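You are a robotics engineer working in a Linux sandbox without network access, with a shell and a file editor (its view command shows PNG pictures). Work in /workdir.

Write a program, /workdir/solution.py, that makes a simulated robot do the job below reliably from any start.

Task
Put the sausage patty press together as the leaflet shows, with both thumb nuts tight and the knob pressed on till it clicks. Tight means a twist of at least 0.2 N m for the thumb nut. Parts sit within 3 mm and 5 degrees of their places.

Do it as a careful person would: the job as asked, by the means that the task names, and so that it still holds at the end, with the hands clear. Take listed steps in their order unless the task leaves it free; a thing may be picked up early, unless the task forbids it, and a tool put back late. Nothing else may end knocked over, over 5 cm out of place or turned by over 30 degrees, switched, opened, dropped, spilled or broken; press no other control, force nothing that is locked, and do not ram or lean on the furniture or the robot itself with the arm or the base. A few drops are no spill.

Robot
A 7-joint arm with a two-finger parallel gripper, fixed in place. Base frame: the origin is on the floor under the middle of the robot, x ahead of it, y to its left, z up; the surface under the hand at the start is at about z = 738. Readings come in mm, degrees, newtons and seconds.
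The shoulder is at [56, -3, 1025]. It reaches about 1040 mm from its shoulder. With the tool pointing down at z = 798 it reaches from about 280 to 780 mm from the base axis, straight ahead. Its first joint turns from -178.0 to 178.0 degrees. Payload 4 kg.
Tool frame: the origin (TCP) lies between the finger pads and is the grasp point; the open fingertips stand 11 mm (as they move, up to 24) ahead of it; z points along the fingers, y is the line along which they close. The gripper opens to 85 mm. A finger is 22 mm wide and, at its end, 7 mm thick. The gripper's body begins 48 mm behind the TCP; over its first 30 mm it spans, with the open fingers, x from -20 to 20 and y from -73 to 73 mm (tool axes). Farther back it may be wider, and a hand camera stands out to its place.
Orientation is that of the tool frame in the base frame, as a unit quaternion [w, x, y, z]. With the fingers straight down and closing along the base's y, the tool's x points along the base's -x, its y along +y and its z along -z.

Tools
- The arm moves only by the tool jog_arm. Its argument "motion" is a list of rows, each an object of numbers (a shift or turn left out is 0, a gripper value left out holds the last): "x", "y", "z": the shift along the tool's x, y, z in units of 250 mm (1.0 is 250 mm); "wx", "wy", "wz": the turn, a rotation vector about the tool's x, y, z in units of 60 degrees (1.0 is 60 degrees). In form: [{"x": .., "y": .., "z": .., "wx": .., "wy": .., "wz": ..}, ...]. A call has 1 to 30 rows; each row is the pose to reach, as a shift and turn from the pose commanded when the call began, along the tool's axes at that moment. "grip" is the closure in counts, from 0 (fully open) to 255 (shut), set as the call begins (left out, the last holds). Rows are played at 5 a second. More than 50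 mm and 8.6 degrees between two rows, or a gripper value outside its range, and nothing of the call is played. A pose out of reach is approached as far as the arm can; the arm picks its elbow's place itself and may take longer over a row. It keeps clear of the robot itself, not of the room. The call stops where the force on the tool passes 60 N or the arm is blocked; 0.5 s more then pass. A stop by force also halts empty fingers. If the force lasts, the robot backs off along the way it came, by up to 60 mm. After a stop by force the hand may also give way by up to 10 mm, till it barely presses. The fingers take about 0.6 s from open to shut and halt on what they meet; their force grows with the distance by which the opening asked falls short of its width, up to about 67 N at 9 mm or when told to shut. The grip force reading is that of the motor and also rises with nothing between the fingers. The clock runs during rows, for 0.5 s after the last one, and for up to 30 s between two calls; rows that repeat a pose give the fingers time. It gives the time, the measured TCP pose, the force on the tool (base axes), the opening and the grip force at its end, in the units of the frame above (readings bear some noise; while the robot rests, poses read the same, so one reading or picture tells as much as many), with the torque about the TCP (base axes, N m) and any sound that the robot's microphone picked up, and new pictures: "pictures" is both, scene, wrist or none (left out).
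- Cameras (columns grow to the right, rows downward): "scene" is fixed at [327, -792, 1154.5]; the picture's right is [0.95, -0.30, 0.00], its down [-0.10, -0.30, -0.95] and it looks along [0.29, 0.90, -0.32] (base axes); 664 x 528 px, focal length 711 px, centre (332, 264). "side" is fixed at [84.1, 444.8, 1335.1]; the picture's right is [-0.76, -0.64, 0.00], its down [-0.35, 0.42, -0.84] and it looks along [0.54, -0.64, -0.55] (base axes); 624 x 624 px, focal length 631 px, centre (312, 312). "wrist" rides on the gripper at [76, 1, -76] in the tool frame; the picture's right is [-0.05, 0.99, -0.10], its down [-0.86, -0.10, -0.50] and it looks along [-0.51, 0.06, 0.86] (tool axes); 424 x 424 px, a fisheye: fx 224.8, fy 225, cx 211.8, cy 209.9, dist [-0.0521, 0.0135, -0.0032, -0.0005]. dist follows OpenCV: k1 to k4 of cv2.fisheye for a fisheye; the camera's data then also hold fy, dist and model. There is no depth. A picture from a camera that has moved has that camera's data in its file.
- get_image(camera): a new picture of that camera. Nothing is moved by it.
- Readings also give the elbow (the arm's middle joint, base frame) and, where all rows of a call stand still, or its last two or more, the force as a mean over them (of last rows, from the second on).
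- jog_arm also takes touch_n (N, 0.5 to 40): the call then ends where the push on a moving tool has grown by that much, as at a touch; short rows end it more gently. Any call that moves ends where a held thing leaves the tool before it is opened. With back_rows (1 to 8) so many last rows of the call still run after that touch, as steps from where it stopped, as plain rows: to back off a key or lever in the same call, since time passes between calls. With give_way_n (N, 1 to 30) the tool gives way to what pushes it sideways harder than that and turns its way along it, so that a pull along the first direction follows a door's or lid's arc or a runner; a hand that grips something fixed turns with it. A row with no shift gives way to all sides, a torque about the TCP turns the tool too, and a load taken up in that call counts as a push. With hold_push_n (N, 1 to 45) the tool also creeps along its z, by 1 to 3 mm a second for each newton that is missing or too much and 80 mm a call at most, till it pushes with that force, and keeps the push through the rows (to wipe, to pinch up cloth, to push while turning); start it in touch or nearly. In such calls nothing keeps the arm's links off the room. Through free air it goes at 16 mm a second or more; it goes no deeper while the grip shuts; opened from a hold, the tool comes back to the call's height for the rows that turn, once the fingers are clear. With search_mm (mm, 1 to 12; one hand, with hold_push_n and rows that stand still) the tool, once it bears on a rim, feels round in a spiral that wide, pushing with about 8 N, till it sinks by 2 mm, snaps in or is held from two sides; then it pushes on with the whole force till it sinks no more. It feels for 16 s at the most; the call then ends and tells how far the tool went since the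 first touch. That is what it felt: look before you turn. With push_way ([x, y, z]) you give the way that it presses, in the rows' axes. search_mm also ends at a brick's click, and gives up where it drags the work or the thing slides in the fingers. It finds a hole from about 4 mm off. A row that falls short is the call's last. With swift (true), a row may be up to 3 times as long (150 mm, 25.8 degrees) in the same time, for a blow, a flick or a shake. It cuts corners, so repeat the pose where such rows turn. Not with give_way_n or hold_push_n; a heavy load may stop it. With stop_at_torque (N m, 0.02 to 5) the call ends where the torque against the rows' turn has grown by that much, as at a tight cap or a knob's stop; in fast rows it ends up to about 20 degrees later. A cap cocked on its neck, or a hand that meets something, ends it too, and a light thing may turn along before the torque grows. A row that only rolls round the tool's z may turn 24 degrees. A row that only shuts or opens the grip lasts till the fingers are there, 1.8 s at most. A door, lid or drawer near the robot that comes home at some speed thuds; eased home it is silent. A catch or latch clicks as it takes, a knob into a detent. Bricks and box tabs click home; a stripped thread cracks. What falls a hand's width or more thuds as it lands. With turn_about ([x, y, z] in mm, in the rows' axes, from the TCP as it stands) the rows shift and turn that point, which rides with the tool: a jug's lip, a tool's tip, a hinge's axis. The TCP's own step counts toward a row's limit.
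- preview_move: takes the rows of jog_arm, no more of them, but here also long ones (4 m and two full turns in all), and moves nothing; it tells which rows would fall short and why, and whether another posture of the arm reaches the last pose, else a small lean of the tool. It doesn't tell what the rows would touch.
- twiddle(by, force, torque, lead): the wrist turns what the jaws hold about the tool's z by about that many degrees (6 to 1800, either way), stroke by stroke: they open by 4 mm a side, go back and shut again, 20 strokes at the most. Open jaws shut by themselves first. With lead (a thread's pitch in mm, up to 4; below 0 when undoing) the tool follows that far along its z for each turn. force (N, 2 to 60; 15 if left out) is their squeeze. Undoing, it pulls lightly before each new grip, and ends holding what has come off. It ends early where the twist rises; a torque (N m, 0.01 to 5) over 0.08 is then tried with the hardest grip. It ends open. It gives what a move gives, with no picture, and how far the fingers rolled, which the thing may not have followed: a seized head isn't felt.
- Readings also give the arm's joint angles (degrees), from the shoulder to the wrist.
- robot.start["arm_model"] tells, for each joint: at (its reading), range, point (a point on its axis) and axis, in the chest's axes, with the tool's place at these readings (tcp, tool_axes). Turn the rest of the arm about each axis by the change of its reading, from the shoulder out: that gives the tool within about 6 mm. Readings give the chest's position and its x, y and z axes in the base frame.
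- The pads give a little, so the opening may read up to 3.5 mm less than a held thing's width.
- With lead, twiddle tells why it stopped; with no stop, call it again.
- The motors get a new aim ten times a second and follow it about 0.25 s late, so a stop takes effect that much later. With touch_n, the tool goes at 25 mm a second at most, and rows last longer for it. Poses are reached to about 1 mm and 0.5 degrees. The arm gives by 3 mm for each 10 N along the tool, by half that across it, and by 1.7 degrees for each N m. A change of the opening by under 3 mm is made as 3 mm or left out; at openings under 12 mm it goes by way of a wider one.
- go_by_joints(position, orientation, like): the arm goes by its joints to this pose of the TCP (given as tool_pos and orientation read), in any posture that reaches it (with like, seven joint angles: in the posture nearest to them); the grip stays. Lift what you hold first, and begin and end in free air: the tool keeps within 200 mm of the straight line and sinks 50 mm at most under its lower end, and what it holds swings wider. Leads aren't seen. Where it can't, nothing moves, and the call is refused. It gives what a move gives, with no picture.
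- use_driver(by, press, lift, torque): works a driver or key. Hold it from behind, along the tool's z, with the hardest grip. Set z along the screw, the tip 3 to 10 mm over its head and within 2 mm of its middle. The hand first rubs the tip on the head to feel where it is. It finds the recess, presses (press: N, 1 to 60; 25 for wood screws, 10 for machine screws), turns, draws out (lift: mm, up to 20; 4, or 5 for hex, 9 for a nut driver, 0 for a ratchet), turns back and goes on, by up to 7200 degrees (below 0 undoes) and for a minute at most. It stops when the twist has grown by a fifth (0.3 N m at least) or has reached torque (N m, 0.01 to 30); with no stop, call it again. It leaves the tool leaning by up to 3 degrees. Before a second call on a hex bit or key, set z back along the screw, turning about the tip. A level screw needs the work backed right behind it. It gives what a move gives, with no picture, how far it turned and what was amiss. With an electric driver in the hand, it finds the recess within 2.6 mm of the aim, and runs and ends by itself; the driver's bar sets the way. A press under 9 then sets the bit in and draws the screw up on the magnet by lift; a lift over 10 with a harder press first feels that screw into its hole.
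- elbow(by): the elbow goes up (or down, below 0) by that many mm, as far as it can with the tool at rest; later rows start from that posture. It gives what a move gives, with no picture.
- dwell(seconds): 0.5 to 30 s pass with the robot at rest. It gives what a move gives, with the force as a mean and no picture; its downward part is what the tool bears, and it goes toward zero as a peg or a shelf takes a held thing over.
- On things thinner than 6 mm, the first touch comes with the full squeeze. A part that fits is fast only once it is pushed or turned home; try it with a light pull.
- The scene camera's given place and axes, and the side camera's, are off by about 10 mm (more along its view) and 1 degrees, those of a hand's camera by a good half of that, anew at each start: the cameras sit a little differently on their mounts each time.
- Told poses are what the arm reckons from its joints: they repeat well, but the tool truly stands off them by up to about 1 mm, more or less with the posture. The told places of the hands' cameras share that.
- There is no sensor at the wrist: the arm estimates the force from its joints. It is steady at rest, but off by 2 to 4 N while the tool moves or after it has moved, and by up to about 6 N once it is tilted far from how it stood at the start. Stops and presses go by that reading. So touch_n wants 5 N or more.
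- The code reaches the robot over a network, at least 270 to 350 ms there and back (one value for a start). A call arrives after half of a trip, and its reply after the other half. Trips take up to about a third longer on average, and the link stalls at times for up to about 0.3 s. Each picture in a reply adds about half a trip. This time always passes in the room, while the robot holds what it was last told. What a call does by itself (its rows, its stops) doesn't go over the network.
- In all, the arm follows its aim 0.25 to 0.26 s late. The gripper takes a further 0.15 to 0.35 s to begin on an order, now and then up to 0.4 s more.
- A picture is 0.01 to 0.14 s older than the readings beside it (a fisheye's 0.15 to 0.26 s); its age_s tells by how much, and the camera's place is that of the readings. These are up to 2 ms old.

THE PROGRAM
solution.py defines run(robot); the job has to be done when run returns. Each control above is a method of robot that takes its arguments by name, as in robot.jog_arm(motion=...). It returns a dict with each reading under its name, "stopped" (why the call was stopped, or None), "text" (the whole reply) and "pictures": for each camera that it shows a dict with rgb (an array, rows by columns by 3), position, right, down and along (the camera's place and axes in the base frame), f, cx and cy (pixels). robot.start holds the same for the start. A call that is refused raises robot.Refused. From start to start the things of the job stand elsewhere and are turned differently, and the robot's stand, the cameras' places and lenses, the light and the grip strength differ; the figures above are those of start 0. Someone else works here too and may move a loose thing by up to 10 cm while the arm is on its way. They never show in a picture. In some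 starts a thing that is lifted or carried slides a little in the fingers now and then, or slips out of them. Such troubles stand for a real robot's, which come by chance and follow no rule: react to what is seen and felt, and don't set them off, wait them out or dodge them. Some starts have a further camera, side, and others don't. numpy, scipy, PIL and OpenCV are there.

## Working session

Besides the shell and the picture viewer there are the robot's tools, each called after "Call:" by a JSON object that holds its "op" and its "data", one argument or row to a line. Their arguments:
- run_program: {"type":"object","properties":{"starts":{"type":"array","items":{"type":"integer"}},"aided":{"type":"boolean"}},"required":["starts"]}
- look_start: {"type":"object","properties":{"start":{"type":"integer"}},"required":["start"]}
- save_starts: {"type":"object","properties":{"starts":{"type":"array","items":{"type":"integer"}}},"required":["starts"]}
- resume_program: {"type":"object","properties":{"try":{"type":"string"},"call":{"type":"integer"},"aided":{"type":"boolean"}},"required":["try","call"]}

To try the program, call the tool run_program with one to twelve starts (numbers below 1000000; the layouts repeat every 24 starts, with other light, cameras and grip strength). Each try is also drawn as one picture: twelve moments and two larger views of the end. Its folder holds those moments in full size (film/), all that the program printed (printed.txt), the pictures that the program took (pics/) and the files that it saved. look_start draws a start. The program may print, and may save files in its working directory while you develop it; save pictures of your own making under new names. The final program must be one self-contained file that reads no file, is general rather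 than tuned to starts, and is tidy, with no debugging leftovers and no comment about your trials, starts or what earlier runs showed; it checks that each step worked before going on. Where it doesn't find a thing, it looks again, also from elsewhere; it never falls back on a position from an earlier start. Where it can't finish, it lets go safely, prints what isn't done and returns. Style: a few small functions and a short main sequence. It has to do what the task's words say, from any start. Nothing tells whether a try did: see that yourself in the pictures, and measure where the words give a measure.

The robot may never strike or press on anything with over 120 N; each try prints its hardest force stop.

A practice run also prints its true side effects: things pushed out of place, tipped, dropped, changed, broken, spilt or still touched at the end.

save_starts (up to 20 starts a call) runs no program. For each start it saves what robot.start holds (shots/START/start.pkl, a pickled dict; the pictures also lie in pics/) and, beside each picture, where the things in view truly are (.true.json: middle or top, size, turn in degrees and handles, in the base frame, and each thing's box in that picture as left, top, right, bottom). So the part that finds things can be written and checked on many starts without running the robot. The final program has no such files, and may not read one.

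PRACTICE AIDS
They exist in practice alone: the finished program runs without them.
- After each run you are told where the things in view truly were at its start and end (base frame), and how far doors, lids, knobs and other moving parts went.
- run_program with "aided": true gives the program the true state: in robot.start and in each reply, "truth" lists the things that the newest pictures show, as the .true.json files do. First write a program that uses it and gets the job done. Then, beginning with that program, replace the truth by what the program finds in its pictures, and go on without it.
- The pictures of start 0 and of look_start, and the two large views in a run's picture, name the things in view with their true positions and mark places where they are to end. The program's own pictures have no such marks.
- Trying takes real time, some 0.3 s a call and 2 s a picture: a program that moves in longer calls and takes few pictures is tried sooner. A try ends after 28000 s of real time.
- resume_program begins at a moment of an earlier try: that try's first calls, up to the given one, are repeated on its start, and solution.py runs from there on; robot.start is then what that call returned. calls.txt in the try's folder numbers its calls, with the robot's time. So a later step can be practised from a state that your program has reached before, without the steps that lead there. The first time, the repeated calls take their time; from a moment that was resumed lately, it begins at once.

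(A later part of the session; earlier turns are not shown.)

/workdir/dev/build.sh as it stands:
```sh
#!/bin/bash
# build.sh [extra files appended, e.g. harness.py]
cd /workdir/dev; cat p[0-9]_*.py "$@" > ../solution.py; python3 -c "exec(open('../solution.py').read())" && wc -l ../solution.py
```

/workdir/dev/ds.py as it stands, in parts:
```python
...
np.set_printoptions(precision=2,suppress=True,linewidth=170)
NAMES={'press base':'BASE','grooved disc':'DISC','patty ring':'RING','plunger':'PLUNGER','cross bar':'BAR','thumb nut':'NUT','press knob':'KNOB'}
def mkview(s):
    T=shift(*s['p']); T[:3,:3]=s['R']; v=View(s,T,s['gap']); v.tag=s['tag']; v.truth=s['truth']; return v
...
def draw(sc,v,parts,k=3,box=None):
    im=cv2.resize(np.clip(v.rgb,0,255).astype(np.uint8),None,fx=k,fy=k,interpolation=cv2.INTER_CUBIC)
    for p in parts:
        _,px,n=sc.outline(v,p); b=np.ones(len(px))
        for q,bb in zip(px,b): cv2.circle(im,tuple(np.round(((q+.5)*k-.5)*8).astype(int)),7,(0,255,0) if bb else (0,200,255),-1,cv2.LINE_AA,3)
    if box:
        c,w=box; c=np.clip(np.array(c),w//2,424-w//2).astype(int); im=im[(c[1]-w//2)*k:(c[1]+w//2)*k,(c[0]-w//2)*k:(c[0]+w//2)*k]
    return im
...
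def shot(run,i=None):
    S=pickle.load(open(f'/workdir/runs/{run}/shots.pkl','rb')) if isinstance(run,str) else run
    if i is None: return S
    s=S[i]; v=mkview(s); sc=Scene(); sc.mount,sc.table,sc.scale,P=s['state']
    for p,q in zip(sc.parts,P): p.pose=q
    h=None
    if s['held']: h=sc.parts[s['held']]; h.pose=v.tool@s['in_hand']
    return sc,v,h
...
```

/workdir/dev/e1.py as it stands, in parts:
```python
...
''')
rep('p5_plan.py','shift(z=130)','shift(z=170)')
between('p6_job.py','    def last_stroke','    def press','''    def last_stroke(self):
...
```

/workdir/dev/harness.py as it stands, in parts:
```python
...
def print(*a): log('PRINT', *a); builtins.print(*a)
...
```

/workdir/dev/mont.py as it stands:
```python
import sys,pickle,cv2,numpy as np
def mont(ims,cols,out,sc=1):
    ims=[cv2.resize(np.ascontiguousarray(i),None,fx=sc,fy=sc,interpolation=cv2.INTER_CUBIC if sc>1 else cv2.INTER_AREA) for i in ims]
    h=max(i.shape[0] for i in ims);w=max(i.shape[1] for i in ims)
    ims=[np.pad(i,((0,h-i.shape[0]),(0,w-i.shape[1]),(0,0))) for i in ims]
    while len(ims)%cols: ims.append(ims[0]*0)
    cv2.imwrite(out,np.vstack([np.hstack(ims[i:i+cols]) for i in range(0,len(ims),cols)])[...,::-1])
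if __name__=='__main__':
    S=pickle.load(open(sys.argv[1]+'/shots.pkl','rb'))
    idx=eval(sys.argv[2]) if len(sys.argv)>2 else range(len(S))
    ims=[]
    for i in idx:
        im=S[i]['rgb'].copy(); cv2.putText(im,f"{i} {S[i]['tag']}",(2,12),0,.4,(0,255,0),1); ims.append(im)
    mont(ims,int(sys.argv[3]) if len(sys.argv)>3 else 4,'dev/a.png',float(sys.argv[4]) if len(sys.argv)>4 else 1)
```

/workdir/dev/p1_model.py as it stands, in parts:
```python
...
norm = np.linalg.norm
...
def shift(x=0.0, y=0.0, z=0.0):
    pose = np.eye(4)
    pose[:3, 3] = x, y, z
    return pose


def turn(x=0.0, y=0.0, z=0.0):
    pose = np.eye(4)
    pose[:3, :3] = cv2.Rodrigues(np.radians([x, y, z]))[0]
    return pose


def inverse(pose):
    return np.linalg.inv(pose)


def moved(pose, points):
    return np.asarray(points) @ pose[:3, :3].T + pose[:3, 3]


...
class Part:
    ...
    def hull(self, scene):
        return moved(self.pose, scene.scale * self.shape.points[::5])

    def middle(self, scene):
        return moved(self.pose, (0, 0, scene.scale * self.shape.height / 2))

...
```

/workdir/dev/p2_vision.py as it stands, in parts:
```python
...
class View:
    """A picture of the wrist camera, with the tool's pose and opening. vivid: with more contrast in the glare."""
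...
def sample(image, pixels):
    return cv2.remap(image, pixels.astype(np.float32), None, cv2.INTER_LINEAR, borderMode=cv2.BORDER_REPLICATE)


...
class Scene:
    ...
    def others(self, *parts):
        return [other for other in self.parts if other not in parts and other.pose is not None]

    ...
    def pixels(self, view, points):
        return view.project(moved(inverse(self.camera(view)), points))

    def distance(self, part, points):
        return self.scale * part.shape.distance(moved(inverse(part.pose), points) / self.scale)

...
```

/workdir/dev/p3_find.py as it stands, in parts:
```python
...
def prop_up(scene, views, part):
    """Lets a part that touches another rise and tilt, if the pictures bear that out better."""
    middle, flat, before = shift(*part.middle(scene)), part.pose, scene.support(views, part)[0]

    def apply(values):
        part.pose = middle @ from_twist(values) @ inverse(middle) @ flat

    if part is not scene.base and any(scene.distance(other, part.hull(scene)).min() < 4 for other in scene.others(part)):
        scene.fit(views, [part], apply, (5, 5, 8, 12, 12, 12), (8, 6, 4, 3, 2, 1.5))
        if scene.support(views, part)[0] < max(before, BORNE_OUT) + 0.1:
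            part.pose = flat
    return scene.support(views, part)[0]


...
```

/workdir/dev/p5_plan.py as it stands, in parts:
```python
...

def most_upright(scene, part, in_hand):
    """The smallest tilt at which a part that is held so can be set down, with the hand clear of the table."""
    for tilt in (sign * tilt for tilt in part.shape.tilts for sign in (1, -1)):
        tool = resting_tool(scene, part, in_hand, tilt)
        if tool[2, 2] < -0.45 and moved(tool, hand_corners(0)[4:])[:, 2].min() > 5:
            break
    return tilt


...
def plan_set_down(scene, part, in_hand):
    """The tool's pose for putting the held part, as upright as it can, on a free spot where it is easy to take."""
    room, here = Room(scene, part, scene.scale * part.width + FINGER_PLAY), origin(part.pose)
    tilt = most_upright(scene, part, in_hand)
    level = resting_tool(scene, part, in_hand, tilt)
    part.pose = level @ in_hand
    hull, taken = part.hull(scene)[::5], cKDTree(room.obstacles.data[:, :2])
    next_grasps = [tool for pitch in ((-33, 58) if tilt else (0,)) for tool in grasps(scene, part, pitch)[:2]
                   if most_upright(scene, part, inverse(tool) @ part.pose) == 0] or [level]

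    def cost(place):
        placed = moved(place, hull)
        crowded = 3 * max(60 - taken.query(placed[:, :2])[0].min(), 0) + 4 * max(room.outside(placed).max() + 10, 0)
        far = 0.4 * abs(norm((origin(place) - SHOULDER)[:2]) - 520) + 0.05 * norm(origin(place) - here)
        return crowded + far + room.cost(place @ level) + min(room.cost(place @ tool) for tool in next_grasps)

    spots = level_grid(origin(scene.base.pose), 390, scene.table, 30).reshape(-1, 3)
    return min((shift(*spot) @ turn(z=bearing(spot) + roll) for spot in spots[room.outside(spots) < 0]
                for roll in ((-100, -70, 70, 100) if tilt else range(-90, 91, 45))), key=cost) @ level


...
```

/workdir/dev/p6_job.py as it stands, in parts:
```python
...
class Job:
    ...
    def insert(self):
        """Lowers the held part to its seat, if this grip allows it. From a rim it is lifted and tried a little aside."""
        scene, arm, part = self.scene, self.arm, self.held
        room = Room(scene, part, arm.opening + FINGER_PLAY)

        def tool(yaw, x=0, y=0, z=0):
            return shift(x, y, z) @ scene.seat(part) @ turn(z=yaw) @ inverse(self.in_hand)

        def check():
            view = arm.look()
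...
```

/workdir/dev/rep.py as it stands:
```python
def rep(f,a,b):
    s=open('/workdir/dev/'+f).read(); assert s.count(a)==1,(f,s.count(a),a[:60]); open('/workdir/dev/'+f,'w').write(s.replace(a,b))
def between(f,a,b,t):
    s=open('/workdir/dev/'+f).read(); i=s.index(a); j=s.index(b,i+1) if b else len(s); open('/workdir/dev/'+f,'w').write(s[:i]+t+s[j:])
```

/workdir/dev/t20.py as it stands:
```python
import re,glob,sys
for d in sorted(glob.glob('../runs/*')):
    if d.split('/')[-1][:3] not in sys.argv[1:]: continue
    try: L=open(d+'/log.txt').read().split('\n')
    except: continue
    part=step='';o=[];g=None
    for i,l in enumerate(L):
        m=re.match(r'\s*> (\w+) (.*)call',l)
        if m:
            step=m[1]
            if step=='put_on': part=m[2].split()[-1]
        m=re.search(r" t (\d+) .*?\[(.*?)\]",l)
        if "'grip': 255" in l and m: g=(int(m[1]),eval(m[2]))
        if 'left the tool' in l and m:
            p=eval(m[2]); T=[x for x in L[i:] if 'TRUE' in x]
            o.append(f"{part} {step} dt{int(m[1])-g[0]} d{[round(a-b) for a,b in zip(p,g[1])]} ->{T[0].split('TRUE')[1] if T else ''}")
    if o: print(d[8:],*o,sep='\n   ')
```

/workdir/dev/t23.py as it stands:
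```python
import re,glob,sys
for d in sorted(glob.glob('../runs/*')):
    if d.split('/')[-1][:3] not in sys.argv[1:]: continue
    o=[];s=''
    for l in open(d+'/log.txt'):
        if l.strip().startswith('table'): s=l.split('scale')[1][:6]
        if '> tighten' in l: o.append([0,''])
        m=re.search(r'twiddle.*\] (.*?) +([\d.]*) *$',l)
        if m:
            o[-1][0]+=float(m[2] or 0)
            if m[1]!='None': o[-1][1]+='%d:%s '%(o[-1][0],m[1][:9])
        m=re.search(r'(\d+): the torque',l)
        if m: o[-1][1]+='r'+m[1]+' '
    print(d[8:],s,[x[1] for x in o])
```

```bash
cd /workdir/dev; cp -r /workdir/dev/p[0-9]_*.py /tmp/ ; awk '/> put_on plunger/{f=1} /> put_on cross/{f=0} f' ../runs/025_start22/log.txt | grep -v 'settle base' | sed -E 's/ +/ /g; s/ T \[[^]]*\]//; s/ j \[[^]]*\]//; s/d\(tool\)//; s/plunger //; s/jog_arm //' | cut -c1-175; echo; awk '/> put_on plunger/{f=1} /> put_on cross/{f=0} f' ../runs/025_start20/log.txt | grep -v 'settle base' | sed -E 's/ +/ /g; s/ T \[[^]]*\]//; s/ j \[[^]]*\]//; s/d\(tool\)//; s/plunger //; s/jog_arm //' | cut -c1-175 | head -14
```

```text
 > put_on call 110
 > pick call 110
 settle v29 0.60->0.61  [0.6 0.2 0.2] rot 0.0 err [0.5 0.7 0.9] tilt 0.0/0 
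 #117 t 220 {'grip': 255} [725.8, 380.0, 834.8] F [2.8, -0.7, 1.9] gap 11.5 None 
 settle v30 0.65->0.70  [-0.1 -0.2 -0. ] rot 0.0 err [ 0.3 -0.1 0.9] tilt 0.0/0 
 settle v31 0.69->0.71  [-0.3 -0.5 -0.1] rot 0.0 err [-0.8 0.5 -0. ] tilt 1.0/1 | was err [-0.3 0.2 -0. ] tilt 1.0/1
 > insert call 122
 settle v32 0.61->0.66  [-0.4 -0.4 -0.1] rot 0.0 err [-0.1 -0.1 0.2] tilt 0.2/0 | was err [ 0.4 -0.5 0.2] tilt 0.2/0
 settle v33 0.66->0.69  [ 0.1 -0.2 0. ] rot 0.0 err [0.6 0.2 5.1] tilt 0.2/0 | was err [ 0.6 -0. 5.1] tilt 0.2/0
 #130 t 240 {'touch_n': 7} [515.4, 99.3, 870.6] F [3.2, 1.6, 1.2] gap 11.5 stopped in row 13: the force on the tool changed by as much 
 settle v34 0.63->0.68  [ 0.1 -0.5 0. ] rot 0.0 err [-0. 0. 5.6] tilt 0.1/0 | was err [-0. -0.5 5.6] tilt 0.1/0
 #136 t 249 {'touch_n': 7} [515.7, 99.3, 870.6] F [2.4, 1.2, -0.6] gap 11.5 stopped in row 13: the force on the tool changed by as much 
 settle v35 0.65->0.69  [ 0.3 -0.4 0.1] rot 0.0 err [0.2 0.8 5.9] tilt 0.0/0 | was err [-0. 0.4 5.9] tilt 0.0/0
 #142 t 258 {'touch_n': 7} [517.9, 99.7, 870.7] F [2.2, 0.2, 3.2] gap 11.5 stopped in row 13: the force on the tool changed by as much 
 settle v36 0.61->0.66  [ 0.1 -0.6 0. ] rot 0.0 err [-0.3 -0. 5.8] tilt 0.4/0 | was err [-0.3 -0.6 5.8] tilt 0.4/0
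 #148 t 267 {'touch_n': 7} [514.5, 99.6, 870.9] F [2.7, 0.9, 2.3] gap 11.5 stopped in row 12: the force on the tool changed by as much 
 settle v37 0.64->0.66  [ 0.3 -0.1 0.1] rot 0.0 err [0.2 0.4 5.4] tilt 0.3/0 | was err [-0.1 0.2 5.4] tilt 0.3/0
 #154 t 276 {'touch_n': 7} [516.1, 100.9, 870.7] F [2.2, -1.6, 2.6] gap 11.5 stopped in row 12: the force on the tool changed by as much 
 settle v38 0.65->0.68  [ 0.2 -0.3 0.1] rot 0.0 err [0.4 0.7 5.3] tilt 0.1/0 | was err [0.2 0.5 5.3] tilt 0.1/0
 #160 t 285 {'touch_n': 7} [516.4, 98.0, 870.7] F [0.6, 0.9, 0.9] gap 11.5 stopped in row 13: the force on the tool changed by as much 
 PRINT Trying again: the does not go onto its seat.
 > let_go call 161
 #163 t 290 {'grip': 255} [515.2, 97.9, 960.1] F [2.0, 0.0, -1.2] gap 11.5 None 
 > set_down call 163
 #166 t 301 {'touch_n': 7} [426.9, 247.7, 840.0] F [1.5, -0.7, 0.7] gap 11.5 stopped in row 5: the force on the tool changed by as much a 
 > search call 168
 sight v40 4s 2.21(0.58) [429 251 791] t0; TRUE [([431.0, 250.0, 790.0], 0)]
 sight v40 2s TRUE [([431.0, 250.0, 790.0], 0)]
 settle v40 -0.28->0.04  [-1.9 4.6 -0.5] rot 0.0 err [ 84.9 -153.1 31.8] tilt 0.0/0 
 sight v43 1s 2.32(0.66) [430 250 791] t0; TRUE [([431.0, 250.0, 790.0], 0)]
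 settle v43 0.66->0.66  [ 0. -0. 0.] rot 0.0 err [-1. -0. 0.9] tilt 0.0/0 
 > pick call 184
 settle v44 0.67->0.68  [-0.1 0.2 0. ] rot 0.0 err [-1. -0.3 0.9] tilt 0.0/0 
 #191 t 355 {'grip': 255} [430.6, 250.4, 832.0] F [0.7, -0.7, 3.1] gap 12.0 None 
 settle v45 0.71->0.70  [ 0.6 -0.2 -0. ] rot 0.0 err [-0.6 0.3 0.9] tilt 0.0/0 
 settle v46 0.73->0.73  [ 0.1 -0.2 -0. ] rot 0.0 err [ 0.1 -0.4 1.2] tilt 0.2/0 | was err [ 0.2 -0.6 1.2] tilt 0.2/0
 > insert call 196
 settle v47 0.65->0.69  [-1.6 -0.1 -0. ] rot 0.0 err [-2.3 -0.4 1.7] tilt 0.5/0 | was err [-0.7 -0.3 1.7] tilt 0.5/0
 settle v48 0.65->0.69  [-1.4 -0.4 0. ] rot 0.0 err [-1.5 -0.2 1.5] tilt 0.2/0 | was err [-0. -0.3 1.5] tilt 0.2/0
 #204 t 373 {'touch_n': 7} [520.2, 99.8, 864.0] F [-0.8, 0.2, 2.5] gap 11.5 stopped in row 14: the force on the tool changed by as much 
 settle v49 0.62->0.63  [ 0.1 -0.2 -0. ] rot 0.0 err [-0.2 -0.3 0.8] tilt 0.0/0 

 > put_on call 77
 > pick call 77
 settle v21 0.69->0.74  [0.9 0.4 0. ] rot 0.0 err [-0.1 0.9 0.8] tilt 0.0/0 
 #84 t 161 {'grip': 255} [645.7, 304.3, 826.5] F [0.2, -0.5, 1.4] gap 11.9 None 
 settle v22 0.61->0.68  [-0.4 -0.6 0. ] rot 0.0 err [-0.8 1.2 0.8] tilt 0.0/0 
 #88 dwell t 166 {'seconds': 0.5} [645.3, 304.4, 952.9] F [0.5, -0.2, 1.1] gap 0.0 None thud 
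 PRINT Trying again: the is not between the fingers.
 > let_go call 89
 #90 t 167 {} [645.3, 304.4, 952.9] F [0.6, -0.2, 1.1] gap 0.0 stopped in row 1: the held thing left the tool 
 PRINT Trying again: the held thing left the tool.
 > let_go call 90
 #92 t 169 {'grip': 255} [645.3, 304.4, 952.9] F [0.5, -0.2, 1.1] gap 0.0 None 
 > search call 94
 sight v25 3s 2.21(0.59) [646 301 786] t0; TRUE [([647.0, 299.0, 785.0], 0)]
```

```bash
cd /workdir/dev; python3 t20.py 025 | sed -E 's/\.[0-9]//g'; python3 t23.py 025; for n in 21 23; do grep -E '> (put_on|pick)' ../runs/025_start$n/log.txt | awk '{printf "%s ", ($2=="put_on") ? "\n" $(NF-2) : "p"}'; done
```

```text
025_start20
   plunger let_go dt6 d[0, 0, 126] -> [([647, 299, 785], 0)]
025_start21
   nut pick dt4 d[-1, 0, 140] -> [([642, 197, 741], 0), ([434, 309, 835], 0)]
025_start22
   ring pick dt3 d[0, 0, 94] -> [([705, 31, 754], 0)]
   bar pick dt3 d[0, 0, 78] -> [([747, 181, 750], 145)]
025_start23
   disc insert dt8 d[40, 131, 126] -> [([494, 199, 772], 180)]
   disc set_down dt10 d[128, -147, 5] -> []
   disc set_down dt8 d[25, 89, 8] -> [([569, -102, 763], 180)]
   disc pick dt3 d[0, -1, 126] -> [([593, 30, 755], 180)]
025_start2  0.952 ['1874:the twist r7 ', '1880:the twist r7 ']
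025_start20  0.997 ['2056:the twist r3 ', '2055:the twist r8 ']
025_start21  0.996 ['2332:the twist r5 ', '2353:the twist r10 ']
025_start22  0.995 ['2572:the twist r15 ', '2562:the twist r13 ']
025_start23  0.960 ['2072:the twist r12 ', '2055:the twist r7 ']
025_start5  0.977 ['2279:the twist r3 ', '2285:the twist r7 ']

disc p 
ring p 
plunger p 
bar p 
nut p 
nut p p 
knob p 
disc p p p p p p p p p p 
ring p 
plunger p 
bar p 
nut p 
nut p 
knob p 
```

```bash
cd /workdir/dev; awk '/> put_on grooved/{f=1} /> put_on patty/{f=0} f' ../runs/025_start23/log.txt | grep -E '#|PRINT|sight.*;|was err' | sed -E 's/ +/ /g; s/ T \[[^]]*\]//; s/ j \[[^]]*\]//; s/d\(tool\) \[[^]]*\] rot 0.0//; s/grooved disc //; s/jog_arm //; s/ F \[[^]]*\]//; s/\| was.*//; s/: the force on.*//; s/; .*TRUE/ TRUE/; s/\.0\b//g' | cut -c1-150; cat > s_.py <<'E'
from ds import *
S=shot('025_start22'); ims=[]
I=[i for i,s in enumerate(S) if s['held']==4]; print(I,[[t['tilt'] for t in S[i]['truth'] if t['name']=='cross bar'] for i in range(I[0]-8,I[-1]+2)])
for i in (I[0]-8,I[0]-2,I[0]-1,I[-1]):
    sc,v,h=shot(S,i); c=sc.pixels(v,sc.parts[4].middle(sc)); ims.append(draw(sc,v,[],2,(c,200)))
mont(ims,4,'a.png',1)
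E
python3 s_.py
```

```text
 #36 t 78 {'grip': 255} [483.5, 25.3, 772.7] gap 50.5 None 
 settle v11 0.61->0.63  err [1.2 0.7 0.7] tilt 0/0 
 #42 t 86 {} [523.4, 156.6, 898.6] gap 38.8 stopped in row 5: the held thing left the tool 
 PRINT Trying again: the held thing left the tool.
 #44 t 88 {'grip': 255} [523.4, 156.6, 898.6] gap 0 None 
 sight v13 2s 2.67(0.93) [495 199 778] t176 TRUE [([494, 199, 772], 180)]
 sight v13 2s 2.94(0.93) [495 199 773] t180 TRUE [([494, 199, 772], 180)]
 sight v16 1s 2.47(0.93) [495 199 776] t4 TRUE [([494, 199, 772], 180)]
 sight v16 2s 2.75(0.94) [495 199 773] t180 TRUE [([494, 199, 772], 180)]
 #69 t 142 {'grip': 255} [487.7, 202.8, 794.2] gap 49.6 None 
 settle v19 0.53->0.60  err [-0.2 0.6 2.1] tilt 178.4/180 
 #76 t 150 {'grip': 255} [487.4, 202.9, 901] gap 49.6 None 
 #78 t 160 {} [615.4, 55.8, 905.8] gap 38.4 stopped in row 7: the held thing left the tool thud 
 PRINT Trying again: the held thing left the tool.
 #80 t 162 {'grip': 255} [615.4, 55.8, 905.9] gap 0 None 
 sight v21 2s 2.93(0.91) [587 -54 756] t0 TRUE []
 sight v25 1s 2.93(0.94) [587 -54 756] t0 TRUE []
 #108 t 223 {'grip': 255} [585.6, -46, 775.1] gap 50.5 None 
 settle v28 0.54->0.56  err [-0.2 -0.1 0.9] tilt 180/180 
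 #115 t 230 {'grip': 255} [586, -46.6, 901] gap 50.5 None 
 #116 t 238 {} [611.1, 42.2, 909] gap 36 stopped in row 27: the held thing left the tool thud 
 PRINT Trying again: the held thing left the tool.
 #118 t 240 {'grip': 255} [611, 41.8, 911] gap 0 None 
 sight v30 2s 2.62(0.87) [ 567 -106 756] t0 TRUE [([569, -102, 763], 180)]
 sight v34 1s 2.40(0.85) [ 569 -103 756] t180 TRUE [([569, -102, 763], 180)]
 #145 t 298 {'touch_n': 8} [569.6, -99.3, 783.6] gap 66.3 stopped in row 20
 #153 t 315 {'grip': 255} [567.6, -99.8, 776.8] gap 49.6 None 
 settle v38 0.20->0.25  err [-3.5 5. -6.8] tilt 0/179 
 #160 t 323 {'grip': 255} [567.5, -98.9, 903] gap 49.6 None 
 #163 t 334 {'touch_n': 7} [615.6, 34.7, 773.1] gap 49.6 stopped in row 10
 sight v40 2s 3.05(0.92) [616 32 756] t180 TRUE [([615, 32, 755], 180)]
 sight v44 1s 2.82(0.93) [615 32 756] t180 TRUE [([615, 32, 755], 180)]
 #191 t 397 {'grip': 255} [618.7, 37.7, 775.4] gap 50.5 None 
 settle v47 0.65->0.65  err [-1.1 -0.4 0.9] tilt 180/180 
 #198 t 404 {'grip': 255} [619.1, 38.2, 901.3] gap 50.5 None 
 #201 t 419 {'touch_n': 7} [615.2, 56.5, 781.5] gap 50.5 stopped in row 10
 sight v49 2s 2.60(0.81) [621 38 775] t90 TRUE [([620, 37, 774], 90)]
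 sight v53 1s 2.51(0.81) [621 38 775] t90 TRUE [([620, 37, 774], 90)]
 #229 t 480 {'grip': 255} [621.9, 48.9, 790.5] gap 50.5 None 
 settle v56 0.71->0.71  err [0.7 2.4 1.4] tilt 90/90 
 #236 t 488 {'grip': 255} [621.5, 49.1, 915.7] gap 50.5 None 
 #239 t 503 {'touch_n': 7} [613.3, 27.6, 790.7] gap 50.5 stopped in row 8
 sight v58 2s 2.47(0.79) [615 40 775] t90 TRUE [([614, 40, 774], 90)]
 sight v62 1s 2.32(0.76) [615 40 775] t90 TRUE [([614, 40, 774], 90)]
 #267 t 564 {'grip': 255} [612.9, 29.5, 790.3] gap 50.5 None 
 #270 t 567 {} [613, 28.7, 916.1] gap 38.1 stopped in row 6: the held thing left the tool thud 
 PRINT Trying again: the held thing left the tool.
 #272 t 569 {'grip': 255} [613, 28.8, 916.1] gap 0 None 
 sight v66 2s 3.02(0.92) [594 30 756] t0 TRUE [([593, 30, 755], 180)]
 sight v70 1s 3.01(0.93) [593 30 756] t0 TRUE [([593, 30, 755], 180)]
 #300 t 630 {'grip': 255} [597.2, 36.7, 776.1] gap 49.9 None 
 settle v73 0.67->0.69  err [-0.3 -0.3 0.8] tilt 180/180 
 #307 t 637 {'grip': 255} [597, 36.7, 901.8] gap 49.9 None 
 #310 t 653 {'touch_n': 7} [616, 57.5, 781.4] gap 49.9 stopped in row 10
 sight v75 2s 2.57(0.78) [614 38 775] t90 TRUE [([614, 37, 774], 90)]
 sight v79 1s 2.44(0.81) [614 38 775] t90 TRUE [([614, 37, 774], 90)]
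 #338 t 714 {'grip': 255} [612.8, 28.3, 789.8] gap 49.9 None 
 settle v82 0.69->0.69  err [-0.1 0.2 1. ] tilt 90.2/90 
 #345 t 722 {'grip': 255} [612.9, 27.4, 915.6] gap 49.9 None 
 #348 t 738 {'touch_n': 7} [646.5, 113.3, 770] gap 49.9 stopped in row 6
 sight v84 2s 3.00(0.90) [642 129 756] t0 TRUE [([642, 129, 755], 0)]
 sight v88 1s 2.91(0.92) [642 129 756] t0 TRUE [([642, 129, 755], 0)]
 #376 t 800 {'grip': 255} [642.2, 129, 773.3] gap 50.5 None 
 settle v91 0.62->0.63  err [0.4 0.3 0.3] tilt 0/0 
 settle v92 0.71->0.70  err [ 1. -0.2 1. ] tilt 0.2/0 
 settle v93 0.77->0.78  err [ 1.4 -0.2 0.3] tilt 0.3/0 
 #389 t 817 {'touch_n': 7} [523.1, 157.1, 790.4] gap 50.5 stopped in row 6
[68, 69, 70] [[180], [180], [180], [180], [180], [180], [180], [180], [180], [180], [180], [180]]
```

View /workdir/dev/a.png

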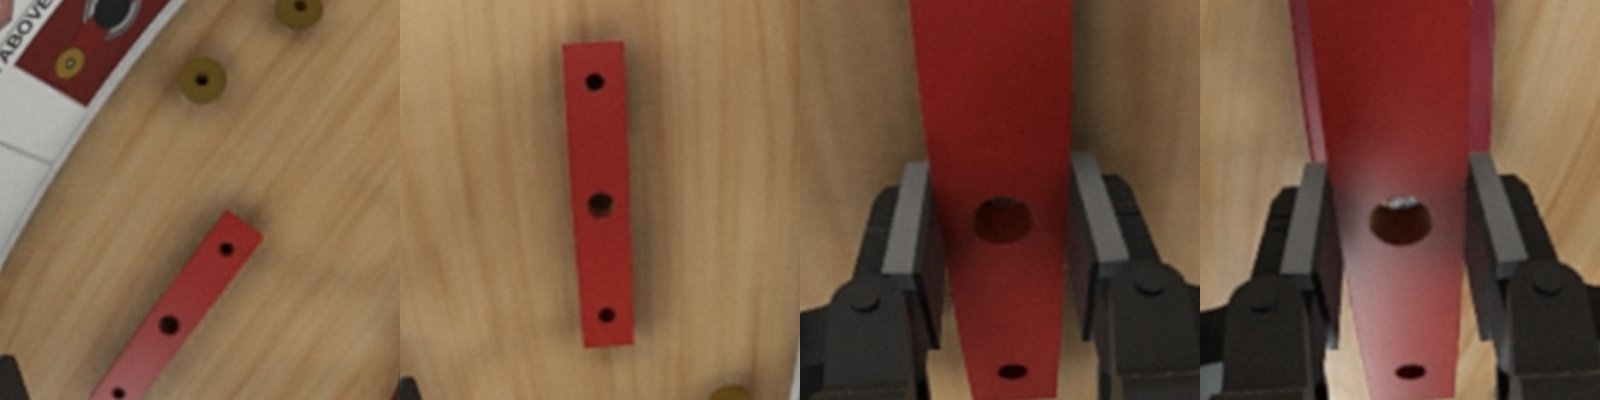

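```bash
cd /workdir/dev; cat > e.py <<'E'
from rep import *
rep('p5_plan.py','def most_upright(scene, part, in_hand):','def most_upright(scene, part, in_hand, clearance=5):')
rep('p5_plan.py','[:, 2].min() > 5:','[:, 2].min() > clearance:')
rep('p5_plan.py','    tilt = most_upright(scene, part, in_hand)','    tilt = most_upright(scene, part, in_hand, clearance=0)')
E
python3 e.py; cat > t29.py <<'E'
from ds import *
import os
ims=[]
runs={int(r.split('start')[1]):r for r in sorted(os.listdir('../runs')) if r[:3] in('018','019','025')}
for n in sorted(runs):
    S=shot(runs[n]); j=[s['tag'] for s in S].count('survey'); sc=shot(S,j)[0]
    L={tuple(t['centre']):t for s in S[:j] for t in s['truth'] if t['name']=='leaflet'}
    t=max(L.values(),key=lambda t:t['centre'][1])
    if n==0: print(L)
    u,w=np.meshgrid(np.arange(-210,210,1.1),np.arange(140,-140,-1.1))
    G=moved(shift(*t['centre'])@turn(z=t['yaw'])@turn(x=62),np.dstack([u,w,0*u]))
    def q(s):
        v=View.__new__(View); T=shift(*s['position']); T[:3,:3]=np.c_[s['right'],s['down'],s['along']]
        P=moved(inverse(T),G[::30,::30]); return ((P[...,2]/norm(P,axis=2)>.62)*(P[...,1]<.2*P[...,2])).mean()-norm(P,axis=2).mean()/3000
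    v=mkview(max(S,key=q)); im=np.uint8(sample(v.rgb,sc.pixels(v,G))); cv2.putText(im,str(n),(4,20),0,.7,(0,255,0),2); ims.append(im)
mont(ims,4,'a.png',1)
E
python3 t29.py
```

```text
{(917.0, -57.0, 865.0): {'name': 'leaflet', 'centre': [917.0, -57.0, 865.0], 'size': [401.0, 184.0, 253.0], 'yaw': -92.0, 'tilt': 0, 'foot_top_z': [738.0, 991.0]}}
```

View /workdir/dev/a.png

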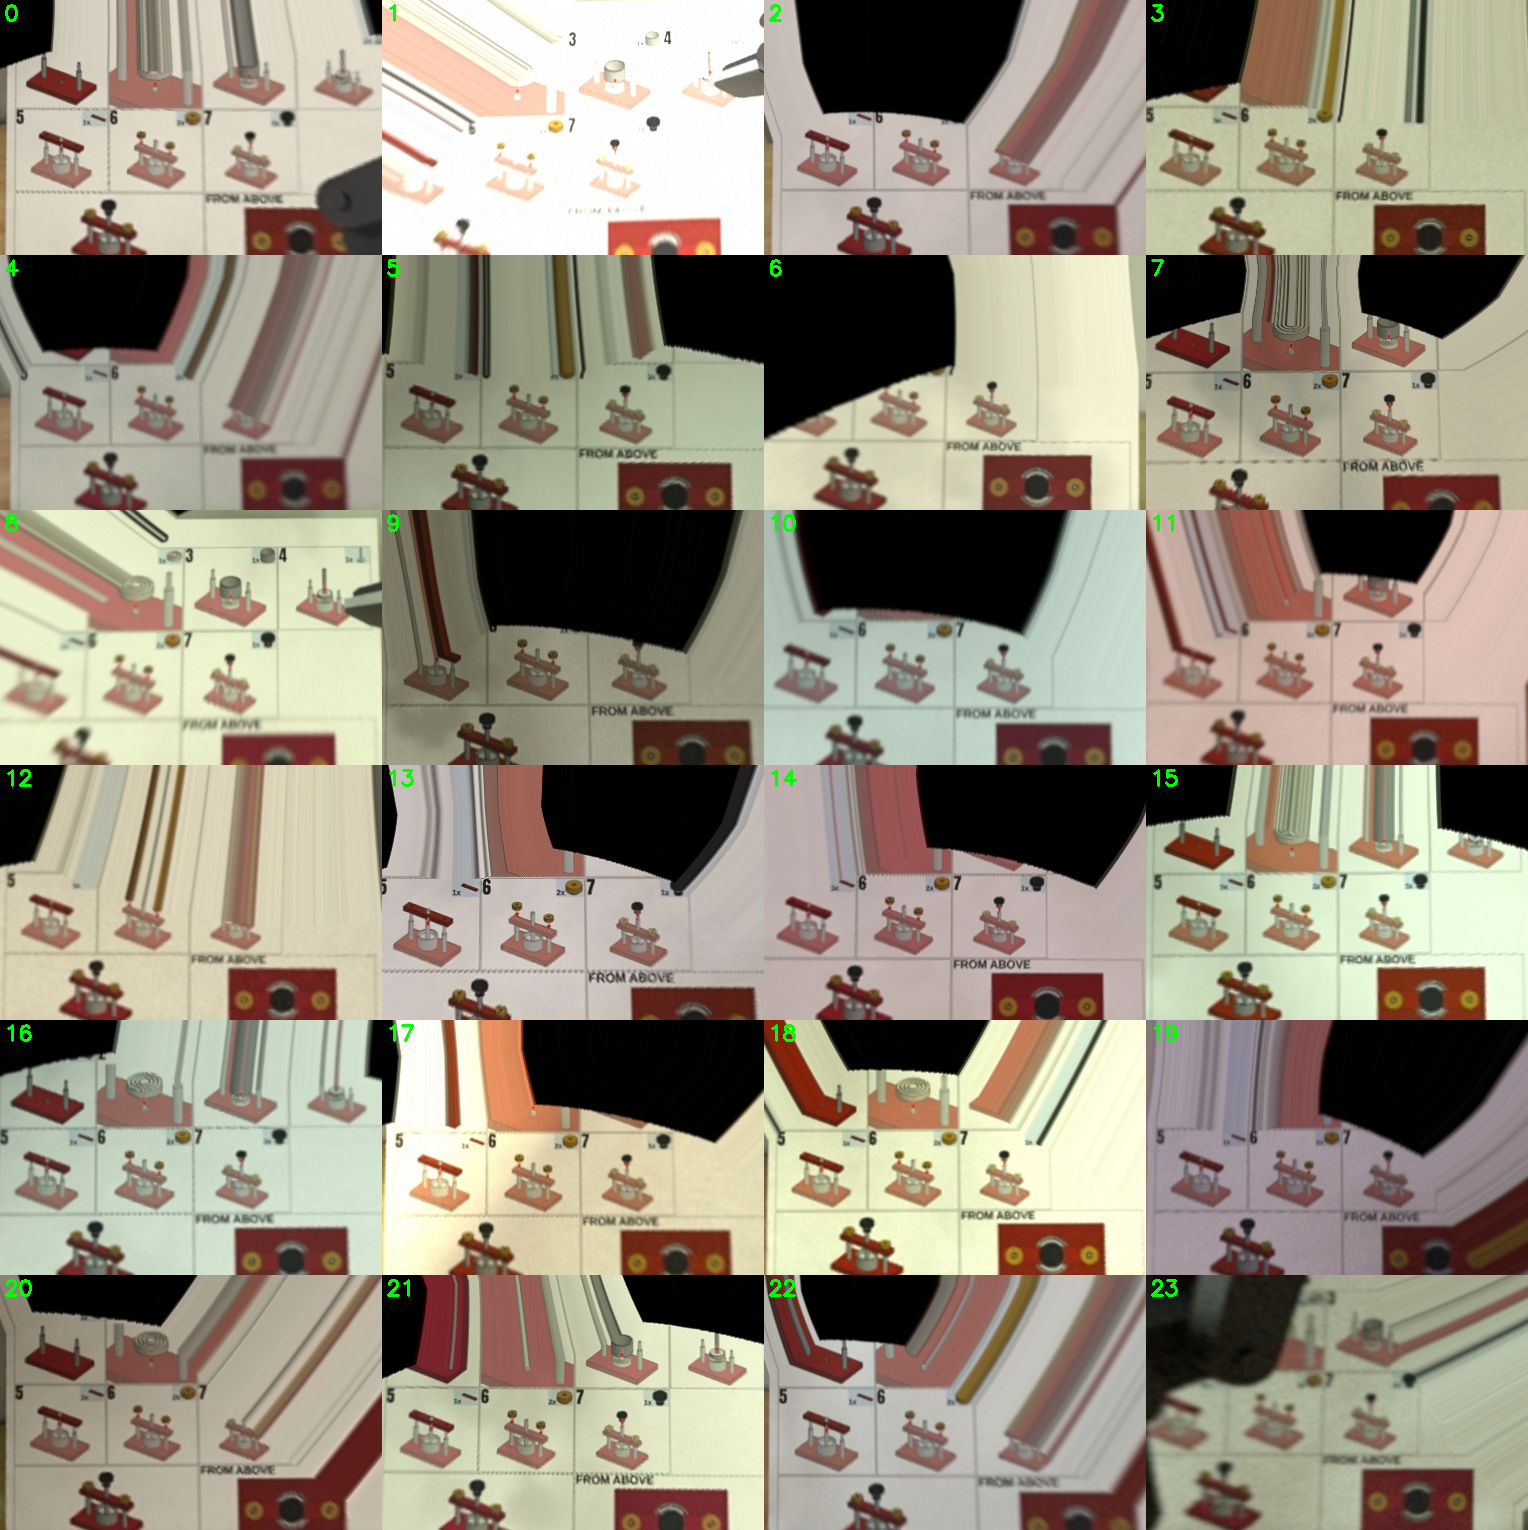

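```bash
cd /workdir/dev; ./build.sh; awk 'length>120{print FILENAME": "FNR": "length}' p[0-9]_*.py; python3 -m pyflakes ../solution.py 2>&1 | head; grep -n "^#\|  # " ../solution.py
```

```text
1127 ../solution.py
p3_find.py: 104: 121
p6_job.py: 171: 121
python3.13: No module named pyflakes
18:# ---------------------------------------------------------------- poses
65:# ---------------------------------------------------------------- shapes
176:# ---------------------------------------------------------------- the hand
209:# ---------------------------------------------------------------- vision
393:# ---------------------------------------------------------------- finding parts
547:# ---------------------------------------------------------------- the arm
666:# ---------------------------------------------------------------- planning
778:# ---------------------------------------------------------------- the job
790:    # ---- moving about
819:    # ---- looking
909:    # ---- handling
987:    # ---- the steps
```

```bash
cd /workdir/dev; cat > e.py <<'E'
from rep import *
rep('p3_find.py','''    if part is not scene.base and any(scene.distance(other, part.hull(scene)).min() < 4 for other in scene.others(part)):
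''','''    gaps = [scene.distance(other, part.hull(scene)).min() for other in scene.others(part)]
    if part is not scene.base and min(gaps) < 4:
''')
rep('p6_job.py','''"""Lowers the held part to its seat, if this grip allows it. From a rim it is lifted and tried a little aside."""''','''"""Lowers the held part to its seat, if this grip allows it. If it meets a rim, it is tried a little aside."""''')
E
python3 e.py; ./build.sh harness.py
```

```text
1191 ../solution.py
```

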